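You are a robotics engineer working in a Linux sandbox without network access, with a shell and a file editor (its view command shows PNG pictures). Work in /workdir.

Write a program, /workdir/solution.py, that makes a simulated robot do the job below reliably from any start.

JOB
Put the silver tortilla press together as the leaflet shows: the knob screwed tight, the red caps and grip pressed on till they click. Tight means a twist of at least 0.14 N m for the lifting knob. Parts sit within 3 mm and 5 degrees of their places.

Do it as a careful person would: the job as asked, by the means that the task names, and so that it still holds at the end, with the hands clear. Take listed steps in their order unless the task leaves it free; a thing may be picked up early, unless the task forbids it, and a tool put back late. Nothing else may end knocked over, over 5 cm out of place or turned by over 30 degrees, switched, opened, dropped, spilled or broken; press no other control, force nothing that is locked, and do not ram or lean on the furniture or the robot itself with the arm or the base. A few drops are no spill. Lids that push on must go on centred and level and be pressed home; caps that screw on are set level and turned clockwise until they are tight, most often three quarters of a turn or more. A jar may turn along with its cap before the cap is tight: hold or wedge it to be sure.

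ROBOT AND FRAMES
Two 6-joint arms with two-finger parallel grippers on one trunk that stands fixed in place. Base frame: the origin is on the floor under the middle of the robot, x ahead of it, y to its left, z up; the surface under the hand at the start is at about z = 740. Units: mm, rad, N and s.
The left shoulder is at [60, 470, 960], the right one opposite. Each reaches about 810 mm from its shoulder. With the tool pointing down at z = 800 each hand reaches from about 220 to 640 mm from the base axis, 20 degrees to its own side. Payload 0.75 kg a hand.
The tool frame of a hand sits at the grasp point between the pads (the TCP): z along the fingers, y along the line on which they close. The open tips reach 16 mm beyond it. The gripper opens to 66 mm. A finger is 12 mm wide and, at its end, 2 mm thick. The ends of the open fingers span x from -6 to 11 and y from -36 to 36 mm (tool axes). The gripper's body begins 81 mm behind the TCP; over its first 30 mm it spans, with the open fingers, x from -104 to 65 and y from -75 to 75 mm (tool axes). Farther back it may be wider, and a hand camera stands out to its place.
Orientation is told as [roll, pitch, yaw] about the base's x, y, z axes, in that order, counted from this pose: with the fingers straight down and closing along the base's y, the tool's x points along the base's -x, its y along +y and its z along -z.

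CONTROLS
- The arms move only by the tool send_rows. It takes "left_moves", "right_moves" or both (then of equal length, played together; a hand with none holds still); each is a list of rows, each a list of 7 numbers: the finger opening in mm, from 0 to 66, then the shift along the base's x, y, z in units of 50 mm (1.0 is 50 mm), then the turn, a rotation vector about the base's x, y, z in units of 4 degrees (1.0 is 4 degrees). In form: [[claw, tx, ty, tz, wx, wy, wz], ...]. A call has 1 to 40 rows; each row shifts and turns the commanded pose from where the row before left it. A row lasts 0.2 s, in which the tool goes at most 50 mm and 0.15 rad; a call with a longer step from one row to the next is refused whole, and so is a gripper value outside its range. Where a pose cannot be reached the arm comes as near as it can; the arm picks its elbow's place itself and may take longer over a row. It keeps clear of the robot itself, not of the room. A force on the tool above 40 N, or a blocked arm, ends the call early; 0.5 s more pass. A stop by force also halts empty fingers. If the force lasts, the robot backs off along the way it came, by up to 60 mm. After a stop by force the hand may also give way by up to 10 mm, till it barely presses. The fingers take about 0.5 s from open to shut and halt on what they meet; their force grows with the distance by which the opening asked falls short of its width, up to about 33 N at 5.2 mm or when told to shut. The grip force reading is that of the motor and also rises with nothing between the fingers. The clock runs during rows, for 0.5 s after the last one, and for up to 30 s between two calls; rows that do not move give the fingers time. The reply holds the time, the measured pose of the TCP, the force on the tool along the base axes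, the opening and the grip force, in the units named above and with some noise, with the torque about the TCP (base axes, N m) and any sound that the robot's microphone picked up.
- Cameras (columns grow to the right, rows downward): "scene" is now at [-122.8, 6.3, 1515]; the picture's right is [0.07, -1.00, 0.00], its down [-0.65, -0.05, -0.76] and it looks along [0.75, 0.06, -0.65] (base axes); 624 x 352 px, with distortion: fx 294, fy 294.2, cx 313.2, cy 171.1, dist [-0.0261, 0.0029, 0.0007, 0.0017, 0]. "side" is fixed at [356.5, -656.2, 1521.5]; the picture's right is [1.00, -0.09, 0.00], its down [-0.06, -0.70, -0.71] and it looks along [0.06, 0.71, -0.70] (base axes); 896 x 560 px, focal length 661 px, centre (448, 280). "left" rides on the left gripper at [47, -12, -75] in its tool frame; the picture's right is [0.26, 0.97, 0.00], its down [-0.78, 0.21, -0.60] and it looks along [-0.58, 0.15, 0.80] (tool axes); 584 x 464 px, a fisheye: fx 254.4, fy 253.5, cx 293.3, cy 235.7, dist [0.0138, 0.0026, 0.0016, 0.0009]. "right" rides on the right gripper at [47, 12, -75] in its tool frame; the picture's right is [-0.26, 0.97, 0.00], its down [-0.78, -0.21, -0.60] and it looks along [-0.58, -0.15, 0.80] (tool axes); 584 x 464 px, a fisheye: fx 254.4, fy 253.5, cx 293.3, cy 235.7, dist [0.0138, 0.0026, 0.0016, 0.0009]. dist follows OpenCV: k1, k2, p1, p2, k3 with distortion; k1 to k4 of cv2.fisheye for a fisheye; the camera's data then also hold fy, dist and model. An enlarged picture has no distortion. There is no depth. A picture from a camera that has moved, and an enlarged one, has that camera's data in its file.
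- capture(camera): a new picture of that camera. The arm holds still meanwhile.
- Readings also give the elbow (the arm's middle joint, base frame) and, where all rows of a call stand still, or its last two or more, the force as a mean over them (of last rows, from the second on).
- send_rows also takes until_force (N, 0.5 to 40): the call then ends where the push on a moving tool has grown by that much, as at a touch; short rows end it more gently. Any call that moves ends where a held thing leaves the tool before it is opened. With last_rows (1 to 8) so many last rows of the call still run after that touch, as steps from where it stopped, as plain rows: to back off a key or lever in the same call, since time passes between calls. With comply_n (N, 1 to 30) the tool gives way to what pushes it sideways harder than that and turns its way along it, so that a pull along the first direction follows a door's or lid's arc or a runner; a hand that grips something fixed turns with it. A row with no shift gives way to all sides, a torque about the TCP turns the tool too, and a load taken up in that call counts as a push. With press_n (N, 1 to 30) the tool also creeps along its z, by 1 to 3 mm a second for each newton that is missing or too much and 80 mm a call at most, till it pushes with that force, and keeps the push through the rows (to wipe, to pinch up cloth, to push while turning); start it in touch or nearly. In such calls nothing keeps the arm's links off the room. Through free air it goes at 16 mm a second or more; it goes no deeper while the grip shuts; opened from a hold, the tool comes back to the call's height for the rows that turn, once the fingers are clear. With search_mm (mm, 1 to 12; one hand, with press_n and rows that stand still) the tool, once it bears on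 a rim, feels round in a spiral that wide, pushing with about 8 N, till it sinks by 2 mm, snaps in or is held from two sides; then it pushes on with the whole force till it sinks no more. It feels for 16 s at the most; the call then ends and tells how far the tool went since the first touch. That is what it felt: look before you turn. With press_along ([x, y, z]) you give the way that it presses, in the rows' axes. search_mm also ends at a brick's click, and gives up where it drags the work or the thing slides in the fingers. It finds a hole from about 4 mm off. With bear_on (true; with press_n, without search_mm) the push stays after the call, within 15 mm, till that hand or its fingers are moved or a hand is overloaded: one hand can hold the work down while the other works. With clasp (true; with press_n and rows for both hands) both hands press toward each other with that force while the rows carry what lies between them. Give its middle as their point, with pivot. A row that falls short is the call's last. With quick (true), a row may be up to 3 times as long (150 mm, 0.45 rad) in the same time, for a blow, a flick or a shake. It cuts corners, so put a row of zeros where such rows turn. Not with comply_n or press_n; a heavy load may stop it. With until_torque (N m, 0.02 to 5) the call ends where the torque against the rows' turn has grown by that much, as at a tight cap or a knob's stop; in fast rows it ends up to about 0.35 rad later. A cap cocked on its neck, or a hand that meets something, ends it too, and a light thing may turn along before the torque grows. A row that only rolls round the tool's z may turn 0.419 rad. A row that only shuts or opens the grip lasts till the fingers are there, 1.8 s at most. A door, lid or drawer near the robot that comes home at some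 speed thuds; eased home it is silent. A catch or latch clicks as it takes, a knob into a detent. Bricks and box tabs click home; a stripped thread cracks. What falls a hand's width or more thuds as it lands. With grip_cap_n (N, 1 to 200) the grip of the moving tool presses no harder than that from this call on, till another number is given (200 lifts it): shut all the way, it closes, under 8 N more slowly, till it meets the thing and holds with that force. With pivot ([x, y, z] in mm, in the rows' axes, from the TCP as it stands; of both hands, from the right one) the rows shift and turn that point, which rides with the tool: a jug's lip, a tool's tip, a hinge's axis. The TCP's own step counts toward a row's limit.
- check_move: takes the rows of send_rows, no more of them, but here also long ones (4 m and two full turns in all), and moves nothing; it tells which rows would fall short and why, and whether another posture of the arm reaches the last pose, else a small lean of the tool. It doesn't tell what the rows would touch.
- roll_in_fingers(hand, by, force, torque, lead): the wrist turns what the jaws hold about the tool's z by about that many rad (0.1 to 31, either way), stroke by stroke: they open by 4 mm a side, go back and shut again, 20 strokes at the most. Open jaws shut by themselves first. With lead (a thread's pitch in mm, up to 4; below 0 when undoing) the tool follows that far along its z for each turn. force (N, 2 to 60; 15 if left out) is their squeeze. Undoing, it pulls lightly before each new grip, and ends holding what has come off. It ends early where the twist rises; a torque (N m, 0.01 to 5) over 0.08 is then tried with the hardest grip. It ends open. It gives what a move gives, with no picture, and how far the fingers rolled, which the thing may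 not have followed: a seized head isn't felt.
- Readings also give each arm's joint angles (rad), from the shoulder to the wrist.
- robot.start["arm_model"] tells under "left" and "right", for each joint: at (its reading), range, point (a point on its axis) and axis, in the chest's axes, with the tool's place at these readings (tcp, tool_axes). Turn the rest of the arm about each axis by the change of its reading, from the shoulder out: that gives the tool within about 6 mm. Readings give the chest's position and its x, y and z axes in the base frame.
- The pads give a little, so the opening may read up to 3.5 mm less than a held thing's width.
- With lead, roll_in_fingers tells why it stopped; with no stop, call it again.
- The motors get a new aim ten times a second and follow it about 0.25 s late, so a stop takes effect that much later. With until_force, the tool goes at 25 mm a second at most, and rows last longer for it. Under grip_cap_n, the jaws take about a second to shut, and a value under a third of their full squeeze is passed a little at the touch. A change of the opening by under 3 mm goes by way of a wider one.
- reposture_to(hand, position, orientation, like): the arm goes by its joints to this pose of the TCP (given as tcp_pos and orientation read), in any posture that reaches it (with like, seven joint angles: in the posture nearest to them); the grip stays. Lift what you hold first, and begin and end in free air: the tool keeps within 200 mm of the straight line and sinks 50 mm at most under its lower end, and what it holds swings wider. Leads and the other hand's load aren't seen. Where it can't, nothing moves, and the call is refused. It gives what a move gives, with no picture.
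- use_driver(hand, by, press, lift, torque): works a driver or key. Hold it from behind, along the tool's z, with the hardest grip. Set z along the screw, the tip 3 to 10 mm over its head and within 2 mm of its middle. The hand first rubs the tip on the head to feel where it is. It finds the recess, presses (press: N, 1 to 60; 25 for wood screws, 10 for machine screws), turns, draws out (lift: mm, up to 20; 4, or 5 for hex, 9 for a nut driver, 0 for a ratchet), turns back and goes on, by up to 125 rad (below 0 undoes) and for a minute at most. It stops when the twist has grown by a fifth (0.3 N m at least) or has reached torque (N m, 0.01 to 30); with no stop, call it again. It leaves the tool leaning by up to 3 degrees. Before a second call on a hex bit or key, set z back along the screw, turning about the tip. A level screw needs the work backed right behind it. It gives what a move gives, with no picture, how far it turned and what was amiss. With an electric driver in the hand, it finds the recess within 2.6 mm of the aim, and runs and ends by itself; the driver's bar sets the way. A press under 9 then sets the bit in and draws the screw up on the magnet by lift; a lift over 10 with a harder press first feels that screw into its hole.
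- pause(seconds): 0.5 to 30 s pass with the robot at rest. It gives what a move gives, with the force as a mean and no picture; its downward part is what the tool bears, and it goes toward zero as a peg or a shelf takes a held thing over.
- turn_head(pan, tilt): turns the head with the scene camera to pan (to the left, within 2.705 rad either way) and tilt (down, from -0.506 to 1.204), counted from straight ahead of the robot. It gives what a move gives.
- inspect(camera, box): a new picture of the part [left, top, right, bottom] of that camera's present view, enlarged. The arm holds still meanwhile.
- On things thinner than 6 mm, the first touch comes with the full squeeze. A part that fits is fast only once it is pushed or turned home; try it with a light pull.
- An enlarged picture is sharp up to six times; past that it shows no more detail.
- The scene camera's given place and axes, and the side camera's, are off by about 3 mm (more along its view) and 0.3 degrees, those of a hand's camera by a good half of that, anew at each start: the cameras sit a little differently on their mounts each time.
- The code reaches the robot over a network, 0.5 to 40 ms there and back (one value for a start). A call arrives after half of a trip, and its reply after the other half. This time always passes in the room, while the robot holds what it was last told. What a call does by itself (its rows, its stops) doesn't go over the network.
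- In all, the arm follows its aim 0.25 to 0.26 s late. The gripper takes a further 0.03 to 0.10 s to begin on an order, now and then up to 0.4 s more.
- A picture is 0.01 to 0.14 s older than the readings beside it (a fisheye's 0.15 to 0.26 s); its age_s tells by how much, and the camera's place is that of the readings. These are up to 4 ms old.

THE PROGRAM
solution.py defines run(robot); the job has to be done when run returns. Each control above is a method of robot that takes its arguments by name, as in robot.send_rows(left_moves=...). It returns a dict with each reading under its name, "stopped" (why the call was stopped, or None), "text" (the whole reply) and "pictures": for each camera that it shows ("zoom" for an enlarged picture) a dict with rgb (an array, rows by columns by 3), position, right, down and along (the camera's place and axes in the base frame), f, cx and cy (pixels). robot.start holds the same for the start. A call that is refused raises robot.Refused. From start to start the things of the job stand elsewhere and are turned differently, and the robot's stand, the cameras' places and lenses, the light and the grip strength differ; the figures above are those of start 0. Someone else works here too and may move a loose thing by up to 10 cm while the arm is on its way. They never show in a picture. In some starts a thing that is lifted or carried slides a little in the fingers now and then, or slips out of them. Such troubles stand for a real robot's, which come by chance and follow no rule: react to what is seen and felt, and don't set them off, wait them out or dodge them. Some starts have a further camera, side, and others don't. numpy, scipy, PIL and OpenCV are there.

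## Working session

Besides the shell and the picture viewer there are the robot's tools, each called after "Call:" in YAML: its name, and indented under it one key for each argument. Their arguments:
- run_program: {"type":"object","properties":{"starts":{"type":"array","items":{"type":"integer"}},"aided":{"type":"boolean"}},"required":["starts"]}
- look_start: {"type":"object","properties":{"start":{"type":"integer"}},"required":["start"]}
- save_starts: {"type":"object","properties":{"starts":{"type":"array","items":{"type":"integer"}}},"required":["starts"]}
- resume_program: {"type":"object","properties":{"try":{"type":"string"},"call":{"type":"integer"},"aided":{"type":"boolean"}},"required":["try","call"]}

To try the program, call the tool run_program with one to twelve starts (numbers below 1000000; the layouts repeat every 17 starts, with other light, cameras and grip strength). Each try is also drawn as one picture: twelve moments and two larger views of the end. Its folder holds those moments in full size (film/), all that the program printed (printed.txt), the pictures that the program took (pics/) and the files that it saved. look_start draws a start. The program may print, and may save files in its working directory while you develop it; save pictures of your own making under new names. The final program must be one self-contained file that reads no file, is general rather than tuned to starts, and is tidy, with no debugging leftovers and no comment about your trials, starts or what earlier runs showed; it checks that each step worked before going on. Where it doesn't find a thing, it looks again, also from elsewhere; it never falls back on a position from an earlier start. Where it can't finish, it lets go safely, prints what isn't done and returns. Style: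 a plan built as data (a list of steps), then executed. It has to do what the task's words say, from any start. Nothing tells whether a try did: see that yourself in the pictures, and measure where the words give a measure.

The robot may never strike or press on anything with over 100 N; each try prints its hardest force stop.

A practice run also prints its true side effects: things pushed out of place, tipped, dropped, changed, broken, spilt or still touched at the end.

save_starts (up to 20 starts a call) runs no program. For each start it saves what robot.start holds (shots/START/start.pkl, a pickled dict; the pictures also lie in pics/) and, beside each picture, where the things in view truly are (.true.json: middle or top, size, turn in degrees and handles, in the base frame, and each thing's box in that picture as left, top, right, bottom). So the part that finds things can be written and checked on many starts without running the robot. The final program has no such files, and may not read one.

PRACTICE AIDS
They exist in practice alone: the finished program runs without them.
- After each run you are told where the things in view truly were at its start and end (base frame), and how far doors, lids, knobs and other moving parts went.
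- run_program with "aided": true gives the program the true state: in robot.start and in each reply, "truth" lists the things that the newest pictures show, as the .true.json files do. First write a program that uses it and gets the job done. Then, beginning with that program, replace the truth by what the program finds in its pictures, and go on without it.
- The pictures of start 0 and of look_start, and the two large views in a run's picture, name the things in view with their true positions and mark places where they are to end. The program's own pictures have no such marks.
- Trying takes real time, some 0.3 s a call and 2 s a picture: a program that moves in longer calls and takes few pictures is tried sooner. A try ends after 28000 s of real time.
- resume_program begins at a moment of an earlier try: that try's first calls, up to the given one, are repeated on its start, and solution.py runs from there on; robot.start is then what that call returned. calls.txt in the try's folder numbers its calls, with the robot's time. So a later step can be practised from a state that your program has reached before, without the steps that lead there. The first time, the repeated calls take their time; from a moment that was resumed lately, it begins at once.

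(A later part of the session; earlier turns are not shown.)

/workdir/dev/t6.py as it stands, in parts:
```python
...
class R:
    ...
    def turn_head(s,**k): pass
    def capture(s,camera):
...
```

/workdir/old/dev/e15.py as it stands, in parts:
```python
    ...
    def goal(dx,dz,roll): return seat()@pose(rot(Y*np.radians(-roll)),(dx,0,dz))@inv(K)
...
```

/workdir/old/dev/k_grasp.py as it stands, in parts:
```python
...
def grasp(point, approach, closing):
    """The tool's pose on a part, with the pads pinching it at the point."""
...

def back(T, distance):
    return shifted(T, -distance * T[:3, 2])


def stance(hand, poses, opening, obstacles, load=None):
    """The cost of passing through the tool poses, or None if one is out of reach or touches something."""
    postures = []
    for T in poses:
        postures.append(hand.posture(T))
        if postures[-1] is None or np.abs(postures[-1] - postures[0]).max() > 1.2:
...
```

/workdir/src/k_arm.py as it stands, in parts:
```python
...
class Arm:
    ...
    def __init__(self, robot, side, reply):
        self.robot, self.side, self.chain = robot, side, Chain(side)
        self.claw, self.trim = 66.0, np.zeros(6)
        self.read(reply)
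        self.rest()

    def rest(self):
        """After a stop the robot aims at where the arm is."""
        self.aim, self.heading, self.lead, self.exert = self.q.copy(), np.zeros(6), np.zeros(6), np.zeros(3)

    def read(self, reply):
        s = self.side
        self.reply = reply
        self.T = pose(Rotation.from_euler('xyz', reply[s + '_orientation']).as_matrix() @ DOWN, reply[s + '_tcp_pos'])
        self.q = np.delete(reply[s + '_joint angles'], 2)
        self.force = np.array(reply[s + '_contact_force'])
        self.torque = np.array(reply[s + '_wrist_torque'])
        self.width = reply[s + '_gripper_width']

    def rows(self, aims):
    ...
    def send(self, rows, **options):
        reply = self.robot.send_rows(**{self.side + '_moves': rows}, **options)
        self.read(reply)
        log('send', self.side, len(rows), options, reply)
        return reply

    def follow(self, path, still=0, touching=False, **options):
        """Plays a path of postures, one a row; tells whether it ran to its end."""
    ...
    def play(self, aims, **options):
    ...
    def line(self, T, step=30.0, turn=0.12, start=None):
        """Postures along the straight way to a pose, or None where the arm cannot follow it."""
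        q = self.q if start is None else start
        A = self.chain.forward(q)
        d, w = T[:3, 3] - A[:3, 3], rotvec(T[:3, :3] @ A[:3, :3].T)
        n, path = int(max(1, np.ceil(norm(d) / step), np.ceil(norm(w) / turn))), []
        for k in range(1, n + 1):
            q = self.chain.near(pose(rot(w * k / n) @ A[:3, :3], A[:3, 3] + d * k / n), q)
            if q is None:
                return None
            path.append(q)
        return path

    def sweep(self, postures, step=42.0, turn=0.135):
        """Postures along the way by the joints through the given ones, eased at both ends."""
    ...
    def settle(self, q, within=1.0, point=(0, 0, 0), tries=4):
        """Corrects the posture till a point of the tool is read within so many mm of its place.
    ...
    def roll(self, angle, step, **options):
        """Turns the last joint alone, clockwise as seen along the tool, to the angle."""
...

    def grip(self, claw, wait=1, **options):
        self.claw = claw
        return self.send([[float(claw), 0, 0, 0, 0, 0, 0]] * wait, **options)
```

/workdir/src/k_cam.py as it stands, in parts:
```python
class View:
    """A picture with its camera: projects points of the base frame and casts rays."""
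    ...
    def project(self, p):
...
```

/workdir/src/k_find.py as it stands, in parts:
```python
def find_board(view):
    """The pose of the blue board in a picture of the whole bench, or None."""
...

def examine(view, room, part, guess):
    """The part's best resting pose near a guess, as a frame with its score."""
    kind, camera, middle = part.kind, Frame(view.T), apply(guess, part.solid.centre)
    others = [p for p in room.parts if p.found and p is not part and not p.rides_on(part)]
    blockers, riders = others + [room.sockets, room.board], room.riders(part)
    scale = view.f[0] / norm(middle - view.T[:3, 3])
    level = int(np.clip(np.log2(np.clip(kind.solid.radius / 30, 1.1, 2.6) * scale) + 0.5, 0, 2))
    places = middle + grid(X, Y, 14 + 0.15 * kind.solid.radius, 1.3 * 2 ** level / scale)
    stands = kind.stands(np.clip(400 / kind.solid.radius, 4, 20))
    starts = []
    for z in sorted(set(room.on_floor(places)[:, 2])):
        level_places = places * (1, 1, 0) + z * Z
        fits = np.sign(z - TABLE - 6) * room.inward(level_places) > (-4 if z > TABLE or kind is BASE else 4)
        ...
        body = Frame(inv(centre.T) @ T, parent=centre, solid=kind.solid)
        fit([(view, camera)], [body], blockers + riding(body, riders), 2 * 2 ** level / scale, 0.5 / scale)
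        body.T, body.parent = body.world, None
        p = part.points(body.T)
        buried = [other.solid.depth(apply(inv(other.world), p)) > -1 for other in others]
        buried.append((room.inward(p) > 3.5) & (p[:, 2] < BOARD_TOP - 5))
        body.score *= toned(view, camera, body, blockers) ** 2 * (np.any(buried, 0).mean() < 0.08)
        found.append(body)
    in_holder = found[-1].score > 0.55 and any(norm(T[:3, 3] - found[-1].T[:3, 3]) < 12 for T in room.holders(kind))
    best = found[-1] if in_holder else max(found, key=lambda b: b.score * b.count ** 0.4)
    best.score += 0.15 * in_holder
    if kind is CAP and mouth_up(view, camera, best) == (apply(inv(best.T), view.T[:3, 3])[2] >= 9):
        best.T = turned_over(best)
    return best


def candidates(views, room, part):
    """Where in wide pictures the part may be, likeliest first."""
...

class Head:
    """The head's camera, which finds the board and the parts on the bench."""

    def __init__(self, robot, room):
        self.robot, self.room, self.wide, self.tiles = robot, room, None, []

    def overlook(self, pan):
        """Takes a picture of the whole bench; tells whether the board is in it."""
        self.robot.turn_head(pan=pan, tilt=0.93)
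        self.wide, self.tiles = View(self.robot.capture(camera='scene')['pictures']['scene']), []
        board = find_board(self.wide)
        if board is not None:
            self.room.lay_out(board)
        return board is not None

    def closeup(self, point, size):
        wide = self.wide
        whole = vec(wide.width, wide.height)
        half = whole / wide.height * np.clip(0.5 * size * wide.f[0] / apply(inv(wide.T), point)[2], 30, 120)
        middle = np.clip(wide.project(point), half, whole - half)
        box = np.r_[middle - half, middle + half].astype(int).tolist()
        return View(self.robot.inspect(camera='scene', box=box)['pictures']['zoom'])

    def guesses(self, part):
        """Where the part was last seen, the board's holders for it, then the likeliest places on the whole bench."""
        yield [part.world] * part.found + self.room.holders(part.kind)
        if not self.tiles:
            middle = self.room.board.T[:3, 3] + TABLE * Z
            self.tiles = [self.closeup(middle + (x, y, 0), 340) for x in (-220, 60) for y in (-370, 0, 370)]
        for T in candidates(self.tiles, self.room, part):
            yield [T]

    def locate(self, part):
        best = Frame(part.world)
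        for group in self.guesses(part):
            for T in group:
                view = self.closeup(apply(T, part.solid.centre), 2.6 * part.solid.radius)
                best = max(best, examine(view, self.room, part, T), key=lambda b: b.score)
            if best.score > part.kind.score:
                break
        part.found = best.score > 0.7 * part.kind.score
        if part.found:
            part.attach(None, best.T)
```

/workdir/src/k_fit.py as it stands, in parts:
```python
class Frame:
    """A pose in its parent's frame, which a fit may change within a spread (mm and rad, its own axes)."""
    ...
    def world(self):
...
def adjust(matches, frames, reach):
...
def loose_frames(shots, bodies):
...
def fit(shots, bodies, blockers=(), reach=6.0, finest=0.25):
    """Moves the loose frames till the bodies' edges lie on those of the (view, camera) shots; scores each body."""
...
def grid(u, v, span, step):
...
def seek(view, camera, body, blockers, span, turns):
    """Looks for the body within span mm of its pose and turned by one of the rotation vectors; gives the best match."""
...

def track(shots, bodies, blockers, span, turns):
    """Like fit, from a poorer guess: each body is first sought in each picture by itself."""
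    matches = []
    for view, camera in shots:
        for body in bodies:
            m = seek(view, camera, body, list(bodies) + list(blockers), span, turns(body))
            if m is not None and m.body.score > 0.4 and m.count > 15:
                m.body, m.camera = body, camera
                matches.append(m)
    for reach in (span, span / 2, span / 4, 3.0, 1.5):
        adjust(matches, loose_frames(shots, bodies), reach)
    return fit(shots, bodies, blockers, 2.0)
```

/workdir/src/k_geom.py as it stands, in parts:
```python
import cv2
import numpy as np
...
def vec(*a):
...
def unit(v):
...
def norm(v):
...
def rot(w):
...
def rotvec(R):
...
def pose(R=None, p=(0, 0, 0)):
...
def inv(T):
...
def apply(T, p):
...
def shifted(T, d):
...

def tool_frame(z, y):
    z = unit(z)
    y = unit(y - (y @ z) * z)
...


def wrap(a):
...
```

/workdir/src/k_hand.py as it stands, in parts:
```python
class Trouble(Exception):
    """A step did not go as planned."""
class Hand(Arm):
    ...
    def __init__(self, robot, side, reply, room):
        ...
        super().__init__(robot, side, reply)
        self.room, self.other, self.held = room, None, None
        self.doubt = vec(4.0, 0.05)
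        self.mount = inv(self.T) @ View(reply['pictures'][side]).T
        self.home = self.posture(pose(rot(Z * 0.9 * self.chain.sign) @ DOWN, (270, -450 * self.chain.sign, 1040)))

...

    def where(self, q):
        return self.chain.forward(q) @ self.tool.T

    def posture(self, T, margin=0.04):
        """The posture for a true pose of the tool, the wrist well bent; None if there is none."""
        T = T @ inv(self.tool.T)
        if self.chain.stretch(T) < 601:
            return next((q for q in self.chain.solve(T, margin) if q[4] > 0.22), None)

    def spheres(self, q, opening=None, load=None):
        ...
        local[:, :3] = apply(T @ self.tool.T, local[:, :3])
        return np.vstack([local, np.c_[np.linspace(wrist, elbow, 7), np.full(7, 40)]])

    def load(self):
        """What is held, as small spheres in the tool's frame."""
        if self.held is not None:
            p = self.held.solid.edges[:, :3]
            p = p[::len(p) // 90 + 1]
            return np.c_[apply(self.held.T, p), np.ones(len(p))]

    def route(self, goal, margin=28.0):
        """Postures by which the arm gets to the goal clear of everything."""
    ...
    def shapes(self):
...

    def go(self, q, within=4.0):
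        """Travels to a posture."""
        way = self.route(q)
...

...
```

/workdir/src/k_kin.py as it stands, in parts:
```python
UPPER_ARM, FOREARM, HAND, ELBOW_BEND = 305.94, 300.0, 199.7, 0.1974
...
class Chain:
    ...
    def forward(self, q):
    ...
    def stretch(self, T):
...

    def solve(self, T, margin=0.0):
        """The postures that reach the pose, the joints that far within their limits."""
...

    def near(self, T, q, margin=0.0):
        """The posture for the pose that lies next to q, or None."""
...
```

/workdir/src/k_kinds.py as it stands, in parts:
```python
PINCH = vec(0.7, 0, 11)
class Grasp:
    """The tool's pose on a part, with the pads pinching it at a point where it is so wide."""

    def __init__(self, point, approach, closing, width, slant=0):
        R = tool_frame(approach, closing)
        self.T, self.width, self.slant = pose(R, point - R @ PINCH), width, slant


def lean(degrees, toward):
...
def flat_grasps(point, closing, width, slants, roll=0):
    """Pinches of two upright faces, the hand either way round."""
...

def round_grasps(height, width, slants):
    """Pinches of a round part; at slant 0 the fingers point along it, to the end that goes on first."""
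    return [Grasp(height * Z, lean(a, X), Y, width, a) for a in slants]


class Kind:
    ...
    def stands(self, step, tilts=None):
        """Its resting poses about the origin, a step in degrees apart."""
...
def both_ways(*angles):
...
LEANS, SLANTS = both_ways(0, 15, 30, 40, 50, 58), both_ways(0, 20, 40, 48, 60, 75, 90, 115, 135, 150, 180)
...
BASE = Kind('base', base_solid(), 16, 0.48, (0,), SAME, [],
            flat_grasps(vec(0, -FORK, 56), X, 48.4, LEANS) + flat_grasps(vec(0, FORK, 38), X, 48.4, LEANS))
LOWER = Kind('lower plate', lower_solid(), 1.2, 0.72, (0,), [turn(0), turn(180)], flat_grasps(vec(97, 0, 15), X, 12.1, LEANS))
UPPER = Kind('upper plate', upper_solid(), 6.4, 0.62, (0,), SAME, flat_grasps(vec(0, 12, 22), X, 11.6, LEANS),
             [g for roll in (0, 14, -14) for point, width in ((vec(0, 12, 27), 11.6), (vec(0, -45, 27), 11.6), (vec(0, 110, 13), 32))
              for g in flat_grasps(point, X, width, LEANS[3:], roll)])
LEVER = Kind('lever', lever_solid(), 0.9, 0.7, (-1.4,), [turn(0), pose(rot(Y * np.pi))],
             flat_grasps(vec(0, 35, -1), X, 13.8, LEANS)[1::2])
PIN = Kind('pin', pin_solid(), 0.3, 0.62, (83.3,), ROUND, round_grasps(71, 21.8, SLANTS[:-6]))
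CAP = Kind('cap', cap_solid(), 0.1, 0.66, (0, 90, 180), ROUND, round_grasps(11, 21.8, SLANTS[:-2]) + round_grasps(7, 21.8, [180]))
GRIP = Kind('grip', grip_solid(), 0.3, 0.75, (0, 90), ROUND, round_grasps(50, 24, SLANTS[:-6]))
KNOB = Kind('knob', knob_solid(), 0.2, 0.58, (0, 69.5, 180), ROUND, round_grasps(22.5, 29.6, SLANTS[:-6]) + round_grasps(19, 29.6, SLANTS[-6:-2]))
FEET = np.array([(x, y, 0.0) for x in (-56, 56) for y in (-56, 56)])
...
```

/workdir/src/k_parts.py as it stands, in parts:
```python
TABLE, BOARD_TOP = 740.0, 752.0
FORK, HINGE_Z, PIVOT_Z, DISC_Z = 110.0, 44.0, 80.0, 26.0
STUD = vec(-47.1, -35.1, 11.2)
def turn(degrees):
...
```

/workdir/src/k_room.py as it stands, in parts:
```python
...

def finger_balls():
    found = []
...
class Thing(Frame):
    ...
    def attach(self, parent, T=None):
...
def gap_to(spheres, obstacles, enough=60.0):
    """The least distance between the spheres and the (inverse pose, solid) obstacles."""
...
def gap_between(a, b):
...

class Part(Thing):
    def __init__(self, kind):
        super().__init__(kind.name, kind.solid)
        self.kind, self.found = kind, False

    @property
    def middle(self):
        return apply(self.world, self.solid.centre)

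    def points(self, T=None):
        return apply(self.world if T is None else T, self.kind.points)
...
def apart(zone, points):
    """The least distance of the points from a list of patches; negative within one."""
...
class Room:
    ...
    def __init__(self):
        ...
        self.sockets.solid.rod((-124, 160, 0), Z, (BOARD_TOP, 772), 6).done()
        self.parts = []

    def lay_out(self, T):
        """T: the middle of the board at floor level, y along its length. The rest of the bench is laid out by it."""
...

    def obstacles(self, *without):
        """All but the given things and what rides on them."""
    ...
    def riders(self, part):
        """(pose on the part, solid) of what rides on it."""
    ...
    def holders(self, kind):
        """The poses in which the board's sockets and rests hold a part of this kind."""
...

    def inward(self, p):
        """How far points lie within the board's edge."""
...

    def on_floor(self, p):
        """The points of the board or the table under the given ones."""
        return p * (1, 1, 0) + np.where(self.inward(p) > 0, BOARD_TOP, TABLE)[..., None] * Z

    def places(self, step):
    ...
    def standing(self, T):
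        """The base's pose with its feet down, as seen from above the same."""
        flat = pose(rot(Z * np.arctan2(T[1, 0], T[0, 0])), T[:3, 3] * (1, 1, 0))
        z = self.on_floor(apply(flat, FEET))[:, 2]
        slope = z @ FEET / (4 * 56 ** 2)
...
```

```bash
cd /workdir; cp -r src old/src_ctx4; python3 - <<'E'
import re
def sub(f,a,b,n=1):
    s=open(f).read(); assert s.count(a)>=1,(f,a); open(f,'w').write(s.replace(a,b) if n==0 else s.replace(a,b,n))
g='src/k_geom.py'
sub(g,'''def tool_frame(z, y):''','''def back(T, distance):
    return shifted(T, -distance * T[:3, 2])


def between(A, B, share):
    return pose(rot(share * rotvec(B[:3, :3] @ A[:3, :3].T)) @ A[:3, :3], A[:3, 3] + share * (B[:3, 3] - A[:3, 3]))


def tool_frame(z, y):''')
k='src/k_kin.py'
sub(k,'''    def solve(self, T, margin=0.0):''','''    def leverage(self, T):
        """How far out from the shoulder the hand and its load weigh."""
        out = (T[:3, 3] - self.shoulder)[:2]
        return 0.4 * norm(out) + 0.6 * norm(out - HAND * T[:2, 2])

    def solve(self, T, margin=0.0):''')
a='src/k_arm.py'
s=open(a).read(); s=re.sub(r"\n +log\(.*\)","",s); open(a,'w').write(s)
sub(a,'''        self.claw, self.trim = 66.0, np.zeros(6)
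''','''        self.claw, self.trim, self.clicked = 66.0, np.zeros(6), False
''')
sub(a,'''        self.force = np.array(reply[s + '_contact_force'])
        self.torque = np.array(reply[s + '_wrist_torque'])
        self.width = reply[s + '_gripper_width']
''','''        self.twist = -float(self.T[:3, 2] @ reply[s + '_wrist_torque'])
        self.width = reply[s + '_gripper_width']
        self.clicked |= any(sound in str(reply.get('heard')) for sound in ('snap', 'click'))
''')
sub(a,'''        reply = self.robot.send_rows(**{self.side + '_moves': rows}, **options)
        self.read(reply)
        return reply
''','''        self.read(self.robot.send_rows(**{self.side + '_moves': rows}, **options))
        return self.reply
''')
sub(a,'''        self.aim, self.heading, self.lead, self.exert = self.q.copy(), np.zeros(6), np.zeros(6), np.zeros(3)
''','''        self.aim, self.heading, self.lead = self.q.copy(), np.zeros(6), np.zeros(6)
''')
sub(a,"self.claw, self.trim, self.clicked = 66.0, np.zeros(6), False","self.claw, self.trim, self.exert, self.clicked = 66.0, np.zeros(6), np.zeros(3), False")
sub(a,'''        d, w = T[:3, 3] - A[:3, 3], rotvec(T[:3, :3] @ A[:3, :3].T)
        n, path = int(max(1, np.ceil(norm(d) / step), np.ceil(norm(w) / turn))), []
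        for k in range(1, n + 1):
            q = self.chain.near(pose(rot(w * k / n) @ A[:3, :3], A[:3, 3] + d * k / n), q)
''','''        d, w = T[:3, 3] - A[:3, 3], rotvec(T[:3, :3] @ A[:3, :3].T)
        n, path = int(max(1, np.ceil(norm(d) / step), np.ceil(norm(w) / turn))), []
        for k in range(1, n + 1):
            q = self.chain.near(between(A, T, k / n), q)
''')
sub(a,'''    def grip(self, claw, wait=1, **options):
        self.claw = claw
        return self.send([[float(claw), 0, 0, 0, 0, 0, 0]] * wait, **options)
''','''    def relax(self):
        """Stops pushing on whatever is touched."""
        self.exert = np.zeros(3)
        self.play([self.q + self.trim] * 2)
        self.heading = np.zeros(6)

    def grip(self, claw, **options):
        self.claw = claw
        if self.send([[float(claw), 0, 0, 0, 0, 0, 0]], **options)['stopped']:
            self.rest()
''')
r='src/k_room.py'
sub(r,'''class Part(Thing):
    def __init__(self, kind):
        super().__init__(kind.name, kind.solid)
        self.kind, self.found = kind, False

''','''class Part(Thing):
    def __init__(self, kind):
        super().__init__(kind.name, kind.solid)
        self.kind, self.seat, self.found, self.seen_close = kind, None, False, False

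    @property
    def root(self):
        return self.parent.root if isinstance(self.parent, Part) else self

''')
sub(r,'''        self.parts = []

''','''        self.parts, self.drift, self.doubt = [], np.zeros(3), 9.0

''')
sub(r,'''    def obstacles(self, *without):''','''    def shift(self, d):
        """Moves the board and all that stands loose to where the hands see them."""
        self.drift, self.doubt = self.drift + d, max(0.7 * self.doubt, 2.5)
        for thing in [self.board] + [p for p in self.parts if p.parent is None]:
            thing.T = shifted(thing.T, d)

    def obstacles(self, *without):''')
sub(r,'''    def inward(self, p):''','''    def in_holder(self, kind, T):
        return any(norm(H[:3, 3] - T[:3, 3]) < 14 for H in self.holders(kind))

    def inward(self, p):''')
sub(r,'''    def on_floor(self, p):
        """The points of the board or the table under the given ones."""
        return p * (1, 1, 0) + np.where(self.inward(p) > 0, BOARD_TOP, TABLE)[..., None] * Z
''','''    def on_floor(self, p, radius=0.0):
        """The points of the board or the table under the given ones."""
        return p * (1, 1, 0) + np.where(self.inward(p) > -radius, BOARD_TOP, TABLE)[..., None] * Z
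''')
sub(r,"self.on_floor(apply(flat, FEET))[:, 2]","self.on_floor(apply(flat, FEET), 7.0)[:, 2]")
f='src/k_find.py'
sub(f,"in_holder = found[-1].score > 0.55 and any(norm(T[:3, 3] - found[-1].T[:3, 3]) < 12 for T in room.holders(kind))","in_holder = found[-1].score > 0.55 and room.in_holder(kind, found[-1].T)")
sub(f,"def examine(view, room, part, guess):","def examine(view, room, part, guess, hidden_by=()):")
sub(f,"blockers, riders = others + [room.sockets, room.board], room.riders(part)","blockers, riders = others + [room.sockets, room.board, *hidden_by], room.riders(part)")
s=open(f).read(); a_=s.index('class Head:')
s=s[:a_]+'''class Head:
    """The head's camera, which finds the board and the parts on the bench."""

    def __init__(self, robot, room):
        self.robot, self.room, self.wide, self.tiles = robot, room, None, []

    def view(self, picture):
        view = View(picture)
        view.T = shifted(view.T, self.room.drift)
        return view

    def overlook(self, pan):
        """Takes a picture of the whole bench; tells whether the board is in it."""
        self.robot.turn_head(pan=pan, tilt=0.93)
        self.wide, self.tiles = self.view(self.robot.capture(camera='scene')['pictures']['scene']), []
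        board = find_board(self.wide)
        if board is not None:
            self.room.lay_out(board)
        return board is not None

    def closeup(self, point, size):
        wide = self.wide
        whole = vec(wide.width, wide.height)
        half = whole / wide.height * np.clip(0.5 * size * wide.f[0] / apply(inv(wide.T), point)[2], 30, 120)
        middle = np.clip(wide.project(point), half, whole - half)
        box = np.r_[middle - half, middle + half].astype(int).tolist()
        return self.view(self.robot.inspect(camera='scene', box=box)['pictures']['zoom'])

    def guesses(self, part):
        """Where the part was last seen, the board's holders for it, then the likeliest places on the whole bench."""
        yield [part.world] * part.found
        yield self.room.holders(part.kind)
        if not self.tiles:
            middle = self.room.board.T[:3, 3] + TABLE * Z
            self.tiles = [self.closeup(middle + (x, y, 0), 340) for x in (-220, 60) for y in (-370, 0, 370)]
        for T in candidates(self.tiles, self.room, part):
            yield [T]

    def locate(self, part):
        best = Frame(part.world)
        for group in self.guesses(part):
            for T in group:
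                view = self.closeup(apply(T, part.solid.centre), 2.6 * part.solid.radius)
                best = max(best, examine(view, self.room, part, T), key=lambda b: b.score)
            if best.score > part.kind.score:
                break
        part.found = best.score > 0.7 * part.kind.score
        part.seen_close &= norm(apply(best.T, part.solid.centre) - part.middle) < 12
        if part.found and not part.seen_close:
            part.attach(None, best.T)
'''
open(f,'w').write(s)
t='src/k_fit.py'
s=open(t).read(); a_=s.index('def track(')
s=s[:a_]+'''def track(shots, bodies, blockers, spans):
    """Like fit, from a poorer guess: some bodies are first sought within their spans in each picture by itself."""
    matches = []
    for view, camera in shots:
        for body, span in spans.items():
            turns = [a * Z for a in ((0, -0.06, 0.06) if body.solid.radius > 60 else (0,))]
            m = seek(view, camera, body, list(bodies) + list(blockers), span, turns)
            if m is not None and m.body.score > 0.36 and m.count > 15:
                m.body, m.camera = body, camera
                matches.append(m)
    span = max(spans.values())
    for reach in (span, span / 2, span / 4, 3.0, 1.5):
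        adjust(matches, loose_frames(shots, bodies), reach)
    return fit(shots, bodies, blockers, 2.0)
'''
open(t,'w').write(s)
h='src/k_hand.py'
sub(h,'''        self.room, self.other, self.held = room, None, None
        self.doubt = vec(4.0, 0.05)
''','''        self.room, self.other, self.doubt = room, None, vec(4.0, 0.05)
        self.held = self.grasp = self.way_out = None
''')
sub(h,'''    def where(self, q):
        return self.chain.forward(q) @ self.tool.T

    def posture(self, T, margin=0.04):
        """The posture for a true pose of the tool, the wrist well bent; None if there is none."""
        T = T @ inv(self.tool.T)
        if self.chain.stretch(T) < 601:
            return next((q for q in self.chain.solve(T, margin) if q[4] > 0.22), None)
''','''    def posture(self, T, spare=0.0):
        """The posture for a true pose of the tool, the wrist well bent; None if there is none with that much to spare."""
        T = T @ inv(self.tool.T)
        if self.chain.stretch(T) < 603 - 10 * spare:
            return next((q for q in self.chain.solve(T, 0.04 + 0.08 * spare) if q[4] > 0.2 + 0.1 * spare), None)
''')
sub(h,'''        if self.held is not None:
            p = self.held.solid.edges[:, :3]
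            p = p[::len(p) // 90 + 1]
            return np.c_[apply(self.held.T, p), np.ones(len(p))]
''','''        if self.held is not None:
            return as_spheres(self.held.points(self.held.T), 1.0)
''')
sub(h,"np.c_[np.linspace(wrist, elbow, 7), np.full(7, 40)]","as_spheres(np.linspace(wrist, elbow, 7), 40)")
sub(r,'''def finger_balls():''','''def as_spheres(points, r):
    return np.c_[points, np.full(len(points), r)]


def finger_balls():''')
s=open(h).read(); a_=s.index('    def go(self, q')
s=s[:a_]+'''    def forget(self):
        """How far the fingers lie from where they are read changes with the posture, all but their roll."""
        self.tool.T = pose(rot(rotvec(self.tool.T[:3, :3]) * (0.3, 0.3, 0.9)), 0.3 * self.tool.T[:3, 3])
        self.doubt = np.maximum(self.doubt, (4.0, 0.03))

    def carry_out(self, path, **options):
        if path is None:
            raise Trouble(f'the {self.side} hand cannot get where it should')
        if not self.follow(path, **options):
            raise Trouble(f'the {self.side} hand fell short ({self.reply["stopped"] or "out of reach"})')

    def travel(self, q, within):
        way = None if q is None else self.route(q)
        self.carry_out(way and self.sweep(way))
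        self.settle(q, within)

    def go(self, T, within=4.0):
        """Travels to a pose by a free way."""
        self.forget()
        self.travel(self.posture(T), within)

    def go_home(self):
        if norm(self.q - self.home) > 0.15:
            self.forget()
            self.travel(self.home, 25.0)

    def straight(self, poses, step, start=None):
        """Postures along straight ways through true poses of the tool, or None."""
        path = []
        for T in poses:
            more = self.line(T @ inv(self.tool.T), step, 0.008 * step + 0.02, path[-1] if path else start)
            if more is None:
                return None
            path += more
        return path

    def slide(self, *poses, step=15.0, within=None, point=(0, 0, 0), touching=False):
        path = self.straight(poses, step)
        self.carry_out(path, still=1 if within else 0, touching=touching)
        if within:
            self.settle(path[-1], within, point)

    def pinch(self, grasp, **options):
        """Shuts the fingers and checks that they meet the part."""
        self.grasp = grasp
        self.grip(0, **options)
        if not self.feels():
            raise Trouble(f'the {self.side} fingers shut to {self.width:.0f} mm, not {grasp.width:.0f}')

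    def feels(self):
        return -5.0 < self.width - self.grasp.width < 3.5

    def let_go(self, distance=45.0):
        """Opens the fingers and draws them off what they pinched."""
        self.relax()
        self.grip(min(66, self.grasp.width + 14))
        self.held = self.grasp = self.way_out = None
        self.slide(back(self.now, distance))

    def shot(self):
        """A picture of the hand's camera, with its frame."""
        view = View(self.robot.capture(camera=self.side)['pictures'][self.side])
        return view, Frame(inv(self.T) @ view.T, parent=self.tool)
'''
open(h,'w').write(s)
kk='src/k_kinds.py'
sub(kk,'''    """The tool's pose on a part, with the pads pinching it at a point where it is so wide."""

    def __init__(self, point, approach, closing, width, slant=0):
        R = tool_frame(approach, closing)
        self.T, self.width, self.slant = pose(R, point - R @ PINCH), width, slant
''','''    """The tool's pose on a part, with the pads pinching it at a point where it is so wide; a shallow one has a cost."""

    def __init__(self, point, approach, closing, width, slant, cost=0):
        R = tool_frame(approach, closing)
        self.T, self.width, self.slant, self.cost = pose(R, point - R @ PINCH), width, slant, cost
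''')
sub(kk,'''def round_grasps(height, width, slants):''','''def round_grasps(height, width, slants, cost=0):''')
sub(kk,"Y, width, a) for a in slants]","Y, width, a, cost) for a in slants]")
sub(kk,"round_grasps(11, 21.8, SLANTS[:-2]) + round_grasps(7, 21.8, [180]))","\n           round_grasps(11, 21.8, SLANTS[:-2]) + round_grasps(7, 21.8, [180]) + round_grasps(17.5, 21.8, both_ways(45, 55), 6))".replace(' \n','\n'))
sub(kk,"flat_grasps(vec(0, 35, -1), X, 13.8, LEANS)[1::2])","flat_grasps(vec(0, 35, -1), X, 13.8, LEANS)[1::2], flat_grasps(vec(0, 135, -1), X, 13.8, LEANS))")
sub(kk,"ROUND, \n","ROUND,\n")
E
cat > src/k_look.py <<'E'
NEAR, FAR, LOST = 3.0, 15.0, 32.0
IN_FINGERS = (2.5, 1.5, 2.5, 0.04, 0.12, 0.04)


def slack(part, room, shift, span):
    """A frame at the point about which the part would turn, as loose as its pose is in doubt."""
    if isinstance(part.parent, Part):
        tip = pose(None, part.seat.tip)
        frame = Frame(part.T @ tip, part.seat.play, part.parent)
        frame.start = part.seat.T @ tip
        return frame
    if part.parent is not None:
        return Frame(pose(None, PINCH), IN_FINGERS, part.parent)
    spread = (3, 3, 1, 0.012, 0.012, 0.04) if span == NEAR else (4, 4, 1.5, 0.03, 0.03, 7 / part.solid.radius)
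    frame = Frame(pose(None, part.middle), spread, shift)
    if part.kind is BASE:
        frame.start = room.standing(part.T) @ inv(part.T) @ frame.T
    return frame


def align(shots, hands, parts, span):
    """Fits the hands, the parts and all that is joined to them to the pictures; undoes it unless the parts show well."""
    room, both = hands[0].room, (hands[0], hands[0].other)
    bodies = [p for p in room.parts if any(p.root is q.root for q in parts)]
    before = [(f, f.parent, f.T) for f in bodies + [h.tool for h in hands]]
    shift = Frame(np.eye(4), (room.doubt, room.doubt, 0, 0, 0, 0) if span == LOST else None)
    spans = {p: span if p.root.parent is None else min(span, 10.0) for p in bodies if p in parts or p.solid.radius > 60}
    frames = [slack(p, room, shift, span) for p in bodies]
    for part, frame in zip(bodies, frames):
        part.attach(frame)
    for hand in both:
        hand.tool.start, hand.tool.spread = hand.tool.T, np.repeat(hand.doubt, 3) if hand in hands else None
    blockers = [p for p in room.parts if p.found and p not in bodies] + both[0].shapes() + both[1].shapes() + [room.sockets]
    if span == NEAR:
        fit(shots, bodies, blockers, NEAR + 1)
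    else:
        track(shots, bodies, blockers, spans)
    drift, shift.T = shift.T[:3, 3] * (1, 1, 0), np.eye(4)
    for part, (_, parent, _) in zip(bodies, before):
        part.attach(parent)
    if any(p.score < 0.6 * p.kind.score for p in parts):
        for frame, _, T in before:
            frame.T = T
        return False
    if span == LOST:
        room.shift(drift)
    return True


def look(hands, parts, span=NEAR):
    """Takes pictures with the hands' cameras and learns from them where the fingers and the parts truly are."""
    reply = hands[0].robot.pause(seconds=0.5)
    for hand in hands:
        hand.read(reply)
        if hand.held is not None and not hand.feels():
            raise Trouble(f'the {hand.held.name} is no longer in the fingers')
    shots = [hand.shot() for hand in hands]
    if not any(align(shots, hands, parts, s) for s in (NEAR, FAR, LOST) if s >= span):
        raise Trouble(f'the {min(parts, key=lambda p: p.score / p.kind.score).name} is not where it should be')
    for hand in hands:
        hand.doubt = vec(2.0, 0.015)
        if hand.held is not None:
            slip = hand.held.T @ hand.grasp.T
            if norm(apply(slip, PINCH) - PINCH) > 7 or norm(rotvec(slip[:3, :3])) > 0.35:
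                raise Trouble(f'the {hand.held.name} has slid too far in the fingers')
    return shots


def true_view(shot):
    view, camera = shot
    view.T = camera.world
    return view


def check_stance(hand, part, shot):
    """From close by, makes sure that a red or dark part lies the way round that the head saw."""
    if part.parent is None and part.solid.tone != 'any' and not part.seen_close:
        best, part.seen_close = examine(true_view(shot), hand.room, part, part.T, hand.shapes()), True
        if best.score > part.score - 0.03 and best.T[:3, 2] @ part.T[:3, 2] < 0.85:
            part.T = best.T
            raise Trouble(f'the {part.name} lies another way round')
E
```

```text
(no output)
```

```bash
cd /workdir; cat > src/k_plan.py <<'E'
HEAVY, LIFT_REACH, LAY_REACH = 3.0, 508.0, 545.0


class Hold:
    """A hand's grasp of a part at some pose: the part's turn under it, its cost and the room that the arm takes up."""

    def __init__(self, hand, grasp, turn, opening, cost, spheres):
        self.hand, self.grasp, self.turn, self.opening = hand, grasp, turn, opening
        self.T, self.cost, self.spheres = turn @ grasp.T, cost, spheres
        self.drag = self.helper = None


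def cheapest(options):
    return min(options, key=lambda option: option.cost, default=None)


def strain(hand, poses, postures):
    """How awkward the poses are for the arm and for its camera."""
    q, stretch = np.array(postures), max(hand.chain.stretch(T) for T in poses)
    return ((max(0, stretch - 555) / 30) ** 2 + 6 * max(0, 0.55 - q[:, 4].min()) + 3 * max(0, np.abs(q[:, [3, 5]]).max() - 2.5)
            + 0.1 * abs(q[0, 3]) + 0.03 * abs(q[0, 5]) + 2 * max(0, poses[0][2, :3] @ hand.mount[:3, 2] + 0.35))


def best_hold(hand, grasp, kind, T, way, obstacles, play=22.0, roll=0.15, reach=LIFT_REACH, spare=1.0):
    """The best turn of a grasp on a part at T, for the hand to come in and to move on by the way; or None."""
    options, best, opening = [], None, min(66.0, grasp.width + play)
    tools = T @ kind.turns @ grasp.T
    for i in np.flatnonzero((tools[:, 2, 2] < -0.2) & (np.abs(tools[:, 2, 1]) < roll)):
        poses = [tools[i], back(tools[i], 50), shifted(tools[i], way)]
        burden = hand.chain.leverage(tools[i]) * (kind.weight > HEAVY)
        if burden < reach and hand.chain.stretch(tools[i]) < 615:
            postures = [hand.posture(A, spare) for A in poses]
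            if all(q is not None and np.abs(q - postures[0]).max() < 1.2 for q in postures if postures[0] is not None) \
                    and postures[0] is not None:
                options.append((strain(hand, poses, postures) + grasp.cost + max(0, burden - 490) / 12, i, postures))
    for cost, i, postures in sorted(options, key=lambda option: option[0]):
        if best is not None and cost + 0.35 > best.cost:
            break
        spheres = [hand.spheres(postures[0], opening)]
        gap = gap_to(spheres[0], obstacles, 6.0)
        if gap > 0.5:
            spheres += [hand.spheres(q, opening) for q in postures[1:]]
            gap = gap_to(np.vstack(spheres[1:]), obstacles, gap)
        if gap > 0.5 and (best is None or cost + 2 / (gap + 1) < best.cost):
            best = Hold(hand, grasp, kind.turns[i], opening, cost + 2 / (gap + 1), np.vstack(spheres))
    return best


def all_holds(hands, grasps, kind, T, way, obstacles, **options):
    """The possible holds by their (hand, grasp)."""
    found = {(hand, grasp): best_hold(hand, grasp, kind, T, way, obstacles, **options) for hand in hands for grasp in grasps}
    return {key: hold for key, hold in found.items() if hold is not None}


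def unrolled(kind, T):
    """The same pose of a lying round part, rolled about its axis so that its y axis is level."""
    if not kind.round or abs(T[2, 2]) > 0.9:
        return T
    return pose(tool_frame(T[:3, 2], np.cross(Z, T[:3, 2])), T[:3, 3])


def lift_of(part):
    """How far a part is raised when it is picked up: a standing pin has to clear its socket."""
    return Z * (70 if part.kind is PIN and part.world[2, 2] > 0.9 else 45)


def drags(hand, part, obstacles):
    """Poses to which a part can be slid, straight and towards the hand's side, shortest first; each with its test."""
    T, beside = part.world, [o for o in obstacles if o[1] is not part.solid]
    toward = unit((hand.chain.shoulder - T[:3, 3]) * (1, 1, 0))
    moves = [(far + 0.4 * abs(swerve) + abs(yaw), far, swerve, yaw) for far in range(30, 320, 20)
             for swerve in both_ways(0, 17, 35, 52, 70) for yaw in both_ways(0, 25, 50)]

    def test(end, steps):
        return cache(lambda: all(gap_to(as_spheres(part.points(between(T, end, s)) + 9 * Z, 7 * min(1, 2 * s)), beside, 1.0) > 0
                                 for s in np.linspace(1, 0, steps, endpoint=False)))

    ends = [(cost / 150, shifted(pose(rot(Z * np.radians(yaw)) @ T[:3, :3], T[:3, 3]), far * turn(swerve)[:3, :3] @ toward), far)
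            for cost, far, swerve, yaw in sorted(moves)]
    return [(cost, end, test(end, far // 20 + 2)) for cost, end, far in ends]


def picks_of(hands, part, obstacles):
    """The holds by which a part can be lifted; a heavy one that lies far out is first dragged nearer."""
    kind, T, way = part.kind, unrolled(part.kind, part.world), lift_of(part)
    part.attach(part.parent, T if part.parent is None else part.T)
    found = all_holds(hands, kind.grasps, kind, T, way, obstacles, reach=np.inf)
    if kind.weight > HEAVY:
        beside = [o for o in obstacles if o[1] is not part.solid]
        options = {hand: drags(hand, part, obstacles) for hand in {hand for hand, _ in found}}
        for (hand, grasp), hold in list(found.items()):
            if hand.chain.leverage(T @ hold.T) > LIFT_REACH:
                hold.cost -= (hand.chain.leverage(T @ hold.T) - 490) / 12
                for cost, end, free in options[hand]:
                    if hand.chain.leverage(end @ hold.T) < LIFT_REACH - 15 and free() \
                            and all(best_hold(hand, grasp, kind, between(T, end, s), way, beside, reach=np.inf) for s in (1, 0.5)):
                        hold.cost, hold.drag = hold.cost + 1 + cost, end
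                        break
                else:
                    del found[hand, grasp]
    return found


def slides_of(hands, part, obstacles):
    """Holds that cannot lift a part but slide it to where it can be grasped well."""
    kind, T, room, found = part.kind, part.world, hands[0].room, {}
    beside = [o for o in obstacles if o[1] is not part.solid]
    for hand in hands:
        holds = all_holds([hand], kind.hauls, kind, T, 0 * Z, obstacles, roll=0.3, reach=np.inf, spare=0.5)
        for cost, end, free in drags(hand, part, obstacles) if holds else []:
            if room.inward(end[:3, 3]) > 30 and min(hand.chain.stretch(end @ g.T) for g in kind.grasps) < 555 and free() \
                    and all_holds([hand], kind.grasps, kind, end, lift_of(part), beside + [(inv(end), kind.solid)], reach=np.inf):
                for key, hold in holds.items():
                    if hold.drag is None and best_hold(*key, kind, end, 0 * Z, beside, roll=0.3, reach=np.inf):
                        hold.cost, hold.drag, found[key] = hold.cost + cost, end, hold
                if found:
                    break
    return found


def outside(zone, kind, T):
    """Whether a part at T leaves the zone free; hands reach over low parts, but not over a standing grip."""
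    points = apply(T, kind.points)
    return apart(zone, points[::3]) > (100 if points[:, 2].max() > 810 else 15)


def rests(room, part, hands, zone, count):
    """Free resting poses for a part outside a zone, at so many places that lie well for all of the hands."""
    kind, obstacles, found, taken = part.kind, room.obstacles(part), [], []
    places = room.places(20.0)
    cost = sum((np.linalg.norm((places - h.chain.shoulder)[:, :2], axis=1) - 400) ** 2 for h in hands) \
        + 30 * np.linalg.norm(places - part.middle, axis=1)
    ring = as_spheres(np.zeros((1, 3)), 17 if kind.solid.radius > 60 else 30)
    for place in places[np.argsort(cost)]:
        if all(norm(place - other) > 55 for other in taken) and apart(zone, [place]) > 15 \
                and gap_to(ring + (*(place + Z * (ring[0, 3] + 1)), 0), obstacles, 1.0) > 0:
            for stand in kind.stands(30, [tilt for tilt in kind.tilts if tilt < 180]):
                T = unrolled(kind, shifted(stand, place))
                points = part.points(T) * (1, 1, 0) + Z * (place[2] + ring[0, 3] + 1)
                if (place[2] == TABLE or room.inward(points).min() > 14) and outside(zone, kind, T) \
                        and gap_to(as_spheres(points, ring[0, 3]), obstacles, 1.0) > 0:
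                    found.append(T)
                    taken = [p for p in taken if p is not place] + [place]
            if len(taken) == count:
                break
    return found


def next_hop(room, part, picks, goals, zone):
    """The pick, the resting pose and the hold there that bring a part nearest to being picked by one of the goal holds.

    Its last rest lies outside the zone. Without goals, any rest outside the zone will do."""
    kind, obstacles = part.kind, room.obstacles(part, *(h.tool for hand, _ in picks for h in (hand, hand.other)))
    first = cheapest(picks.values()).hand
    hands = {first} | ({cheapest(goals.values()).hand} if goals else set())
    places = rests(room, part, hands, zone, 8)
    last = len(places)

    @cache
    def hold(i, key):
        return best_hold(*key, kind, places[i], 45 * Z, obstacles + [(inv(places[i]), kind.solid)])

    def toll(i):
        """Lying round parts may roll."""
        return 1.5 * (kind.round and abs(places[i][2, 2]) < 0.9) + norm(places[i][:3, 3] - part.middle) / 600

    value = {key: goal.cost for key, goal in goals.items()}
    for level in range(3):
        onward = {i: [hold(i, key).cost + value[key] for key in value if hold(i, key)] if goals else [0]
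                  for i in range(len(places) if level else last)}
        onward = {i: min(costs) + toll(i) for i, costs in onward.items() if costs}
        ways = [(picks[key].cost + hold(i, key).cost + cost, i, key) for i, cost in onward.items() for key in picks if hold(i, key)]
        if ways:
            _, i, key = min(ways, key=lambda way: way[0])
            return picks[key], places[i], hold(i, key)
        for key in [(hand, grasp) for hand in (first, first.other) for grasp in kind.grasps if (hand, grasp) not in value]:
            costs = [hold(i, key).cost + cost + 3 for i, cost in onward.items() if hold(i, key)]
            value.update({key: min(costs)} if costs else {})
        places += rests(room, part, (first, first.other), [], 5) if level == 0 else []


class Seat:
    """Where a part belongs, as a pose on the part of another seat, with z pointing the way out.

    play: how far the seated part can shift and turn about its tip. mouth: how far out it first meets the other part.
    hover: from how far out it comes in. slants: those of the grasps that can put it there. backed: the other hand
    has to hold the part that it goes on. spot and view: what the other hand's camera watches, and from where."""

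    def __init__(self, kind, on, T, play, hover, mouth, slants=None, tip=(0, 0, 0), backed=False, spot=None, view=Z):
        self.kind, self.on, self.T, self.play, self.tip = kind, on, T, play, np.array(tip, float)
        self.hover, self.mouth, self.backed, self.view = hover, mouth, backed, view
        self.grasps = [g for g in kind.grasps if not g.cost and (slants is None or g.slant in slants)]
        self.on_base = T if on is None else on.on_base @ T
        self.spot = apply(self.on_base, self.tip + mouth * Z) if spot is None else np.array(spot, float)


def pin_seat(y, z):
    return Seat(PIN, BASE_SEAT, pose(rot(Y * -np.pi / 2), (35.8, y, z)), (1.5, 1.5, 3, 0.03, 0.03, 0), 80, 60, (-40, -48),
                view=vec(0.2, np.sign(y) * 0.3, 1))


def cap_seat(pin):
    return Seat(CAP, pin, pose(rot(X * np.pi), 11.3 * Z), (0.5, 0.5, 3, 0.01, 0.01, 0), 36, 11.5, SLANTS[:7], backed=True)


BASE_SEAT = Seat(BASE, None, np.eye(4), None, 0, 0)
LOWER_SEAT = Seat(LOWER, BASE_SEAT, pose(None, DISC_Z * Z), (1.5, 1.5, 1, 0.01, 0.01, 0.05), 55, 5, spot=(0, 0, 30))
UPPER_SEAT = Seat(UPPER, BASE_SEAT, pose(None, (0, -0.4, 31.6)), (1, 2, 1, 0.01, 0.01, 0.03), 58, 24, tip=(0, 110.4, 11.7),
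                  view=vec(0, 0.6, 1))
HINGE_PIN = pin_seat(FORK, HINGE_Z)
HINGE_CAP = cap_seat(HINGE_PIN)
KNOB_SEAT = Seat(KNOB, UPPER_SEAT, pose(None, STUD), (0.5, 0.5, 4, 0.01, 0.01, 0), 34, 11.9, (0,))
LEVER_SEAT = Seat(LEVER, BASE_SEAT, pose(rot(X * -0.01), (0, -FORK, PIVOT_Z)), (1, 2, 1, 0.015, 0.03, 0.03), 55, 24,
                  view=vec(0, -0.4, 1))
PIVOT_PIN = pin_seat(-FORK, PIVOT_Z)
PIVOT_CAP = cap_seat(PIVOT_PIN)
GRIP_SEAT = Seat(GRIP, LEVER_SEAT, pose(rot(X * -np.pi / 2), 164.5 * Y), (0.5, 0.5, 3, 0.01, 0.01, 0), 55, 35.5, backed=True)
SEATS = [BASE_SEAT, LOWER_SEAT, UPPER_SEAT, HINGE_PIN, HINGE_CAP, KNOB_SEAT, LEVER_SEAT, PIVOT_PIN, PIVOT_CAP, GRIP_SEAT]


def seat_holds(hands, seat, base, obstacles, spare=1.0):
    """The holds that put a part into its seat when the base stands at that pose, the press built up to there."""
    obstacles = obstacles + [(inv(base @ s.on_base), s.kind.solid) for s in SEATS[:SEATS.index(seat) + 1]]
    T, options = base @ seat.on_base, dict(play=15.0, roll=0.9, reach=LAY_REACH + 15 * (1 - spare), spare=spare)
    found = all_holds(hands, seat.grasps, seat.kind, T, seat.hover * T[:3, 2], obstacles, **options)
    if seat.backed and found:
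        kind = seat.on.kind
        helpers = all_holds({hand.other for hand, _ in found}, kind.grasps[:11], kind, base @ seat.on.on_base, 0 * Z, obstacles, **options)
        for key, hold in list(found.items()):
            hold.helper = next((h for h in sorted(helpers.values(), key=lambda h: h.cost)
                                if h.hand is not hold.hand and gap_between(h.spheres, hold.spheres) > 22), None)
            if hold.helper is None:
                del found[key]
            else:
                hold.cost += hold.helper.cost
    return found


def lookout(hand, point, toward, busy):
    """A free pose from which the hand's camera sees a point, from about that side and past the busy spheres; or None."""
    obstacles, options, best = hand.room.obstacles(hand.tool, hand.other.tool), [], (np.inf, None)
    for side in (rot(Z * a) @ X for a in np.arange(18) * np.pi / 9):
        for R in (tool_frame(lean(tilt, side), np.cross(Z, side)) @ rot(Z * k * np.pi / 2) for tilt in (15, 35, 55) for k in range(4)):
            for distance in (75, 120, 170):
                T = pose(R, point - distance * R[:, 2])
                eye = apply(T, hand.mount[:3, 3])
                options.append((3 * (1 - unit(eye - point) @ unit(toward)) + distance / 200, T, eye))
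    for cost, T, eye in sorted(options, key=lambda option: option[0]):
        q = hand.posture(T, 1.0) if cost < best[0] else None
        sight = np.c_[np.linspace(eye, point + 40 * unit(eye - point), 10), np.linspace(0, 10, 10)]
        if q is not None and gap_between(sight, busy) > 0:
            spheres, cost = hand.spheres(q, 66), cost + 0.3 * strain(hand, [T], [q])
            if cost < best[0] and gap_between(spheres, busy) > 40 and gap_to(spheres, obstacles) > 25:
                best = cost, T
    return best[1]
E
cat > src/k_haul.py <<'E'
CORNERS = np.array([(x, y, 0.0) for x in (-24, 24) for y in (-123, 123)])
WORKSPACE = np.array([(x, y, 0.0) for x in (-150, 150) for y in (-135, 150)])


def station_cost(hands, T, obstacles, lifters, spare=1.0):
    """How awkward it is to build the press with the base at T. lifters: the hands that can fetch the upper plate."""
    cost = 0.0
    for seat in (HINGE_PIN, PIVOT_PIN, KNOB_SEAT, UPPER_SEAT, HINGE_CAP, PIVOT_CAP, GRIP_SEAT, LOWER_SEAT, LEVER_SEAT):
        cost += min([hold.cost + 8 * (seat is UPPER_SEAT and hold.hand not in lifters)
                     for hold in seat_holds(hands, seat, T, obstacles, spare).values()] + [np.inf])
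        if cost == np.inf:
            break
    return cost


def stations(hands, base, obstacles, lifters, count=6):
    """Some good poses for the base at the front of the bench, each with its cost."""
    room, options, found = hands[0].room, [], []
    for yaw in (90, -90):
        for x in range(335, 460, 15):
            for y in range(-75, 116, 19):
                T = room.standing(shifted(turn(yaw), (x, y, 0)))
                if np.abs(room.inward(apply(T, FEET)) + 8).min() > 13 \
                        and gap_to(as_spheres(base.points(T) + 16 * Z, 14), obstacles, 1.0) > 0:
                    plates = [T @ UPPER_SEAT.T @ grasp.T for grasp in UPPER.grasps[:14]]
                    burden = min(h.chain.leverage(A) + 70 * (h not in lifters) for h in hands for A in plates)
                    options.append((norm(rotvec(T[:3, :3] @ base.T[:3, :3].T)) * 60 + max(burden, 490) + abs(y) / 3 + x / 4, T))
    for _, T in sorted(options, key=lambda option: option[0]):
        cost = station_cost(hands, T, obstacles, lifters)
        found += [(cost, T)] * (cost < np.inf)
        if len(found) == count:
            break
    return sorted(found, key=lambda option: option[0])


def swing(heading, move, pole):
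    """The heading of a trailer with such a pole after its hitch has made a straight move."""
    way = np.arctan2(move[..., 1], move[..., 0])
    return way + 2 * np.arctan(np.tan((heading - way) / 2) * np.exp(-np.linalg.norm(move, axis=-1) / pole))


class Haul:
    """A way to draw the base by one of its forks, flat or with that end raised. It follows the fork like a trailer."""

    def __init__(self, base, end, raised, corners, cost):
        self.end, self.raised, self.cost, self.legs, self.hold = end, raised, cost, [], None
        heading = np.arctan2(end * base.T[1, 1], end * base.T[0, 1])
        for a, b in zip(corners, corners[1:]):
            moves = np.linspace(0 * a, b - a, int(norm(b - a) / 15) + 2)[1:]
            headings = swing(heading, moves, self.pole(raised))
            self.legs.append([pose(rot(Z * (h - end * np.pi / 2)), a + move - FORK * vec(np.cos(h), np.sin(h), 0))
                              for h, move in zip(headings, moves)])
            heading = headings[-1]
        self.poses = [pose(base.T[:3, :3], base.T[:3, 3])] + self.legs[0] + self.legs[1]

    @staticmethod
    def pole(raised):
        return 185.0 if raised else 167.0

    def stance(self, room, T):
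        """The base's pose on the way."""
        standing = room.standing(T)
        if not self.raised:
            return standing
        heel = room.on_floor(apply(T, FEET[FEET[:, 1] * self.end < 0]), 7.0).mean(0)
        tilt = self.end * np.arcsin((BOARD_TOP + 5 - heel[2]) / 112)
        return pose(T[:3, :3] @ rot(X * tilt), heel) @ pose(None, 56 * self.end * Y)

    def catches(self, room):
        """Whether a foot or a low fork would run against the board's edge."""
        feet, corners = (np.array([room.inward(apply(T, points)) for T in self.poses]) for points in (FEET, CORNERS))
        low = np.tile([feet[:, k::2].max(1) < 0 for k in (0, 1)], (2, 1)).T
        inward = np.hstack([feet + 9, np.where(low, corners, 30)])
        inward = inward[:, np.tile(FEET[:, 1] * self.end < 0, 2) | (not self.raised)]
        least = np.minimum.accumulate(inward)
        off = np.hstack([least[:, :len(least[0]) // 2] < 8, least[:, len(least[0]) // 2:] < 0])
        return (off & (inward - least > 6) & (inward > -10)).any()

    def find_hold(self, hands, base, obstacles):
        room = hands[0].room
        poses = [self.stance(room, T) for T in self.poses[1:]]
        if self.catches(room) or any(gap_to(as_spheres(base.points(T) + 28 * Z, 10), obstacles, 1.0) < 0 for T in poses[::2]):
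            return
        grasps = [g for g in BASE.hauls if g.T[1, 3] * self.end > 0]
        options = dict(roll=0.2, reach=LIFT_REACH if self.raised else np.inf)
        holds = all_holds(hands, grasps, BASE, base.T, 0 * Z, obstacles + [(inv(base.T), base.solid)], **options)
        for hold in sorted(holds.values(), key=lambda h: h.cost - h.hand.chain.leverage(base.T @ h.T) / 12 * (not self.raised)):
            hand = hold.hand
            path = hand.straight([T @ hold.T for T in poses], 40.0, hand.posture(base.T @ hold.T))
            if path and all(best_hold(hand, hold.grasp, BASE, T, 0 * Z, obstacles, **options) for T in poses[::-4]):
                self.hold = hold
                return


def plan_haul(hands, base, station, obstacles, within):
    """The shortest haul that ends at the station and turned within so many rad of it, or None."""
    options = []
    for end in (1, -1):
        a, b = (apply(T, end * FORK * Y) * (1, 1, 0) for T in (base.T, station))
        first, last = (np.arctan2(end * T[1, 1], end * T[0, 1]) for T in (base.T, station))
        vias = (a + b) / 2 + grid(X, Y, 330, 11.0)
        for raised in (False, True):
            middle = swing(first, vias - a, Haul.pole(raised))
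            miss = np.abs(wrap(swing(middle, b - vias, Haul.pole(raised)) - last))
            cost = 3 * raised + 8 * miss
            for move, heading in ((vias - a, first), (b - vias, middle)):
                pushed = np.maximum(0, -move[:, 0] * np.cos(heading) - move[:, 1] * np.sin(heading))
                cost += (np.linalg.norm(move, axis=1) + pushed) / 150
            good = [i for i in np.argsort(cost) if miss[i] < within and vias[i, 0] > 225][:40]
            options += [(cost[i], end, raised, (a, vias[i], b)) for i in good]
    for cost, end, raised, corners in sorted(options, key=lambda option: option[0]):
        haul = Haul(base, end, raised, corners, cost)
        haul.find_hold(hands, base, obstacles)
        if haul.hold is not None:
            return haul
E
sed -i 's/^import cv2/from functools import cache\n\nimport cv2/' src/k_geom.py; head -8 src/k_geom.py
```

```text
from functools import cache

import cv2
import numpy as np
from scipy.spatial import ConvexHull
from scipy.spatial.distance import cdist
from scipy.spatial.transform import Rotation
```

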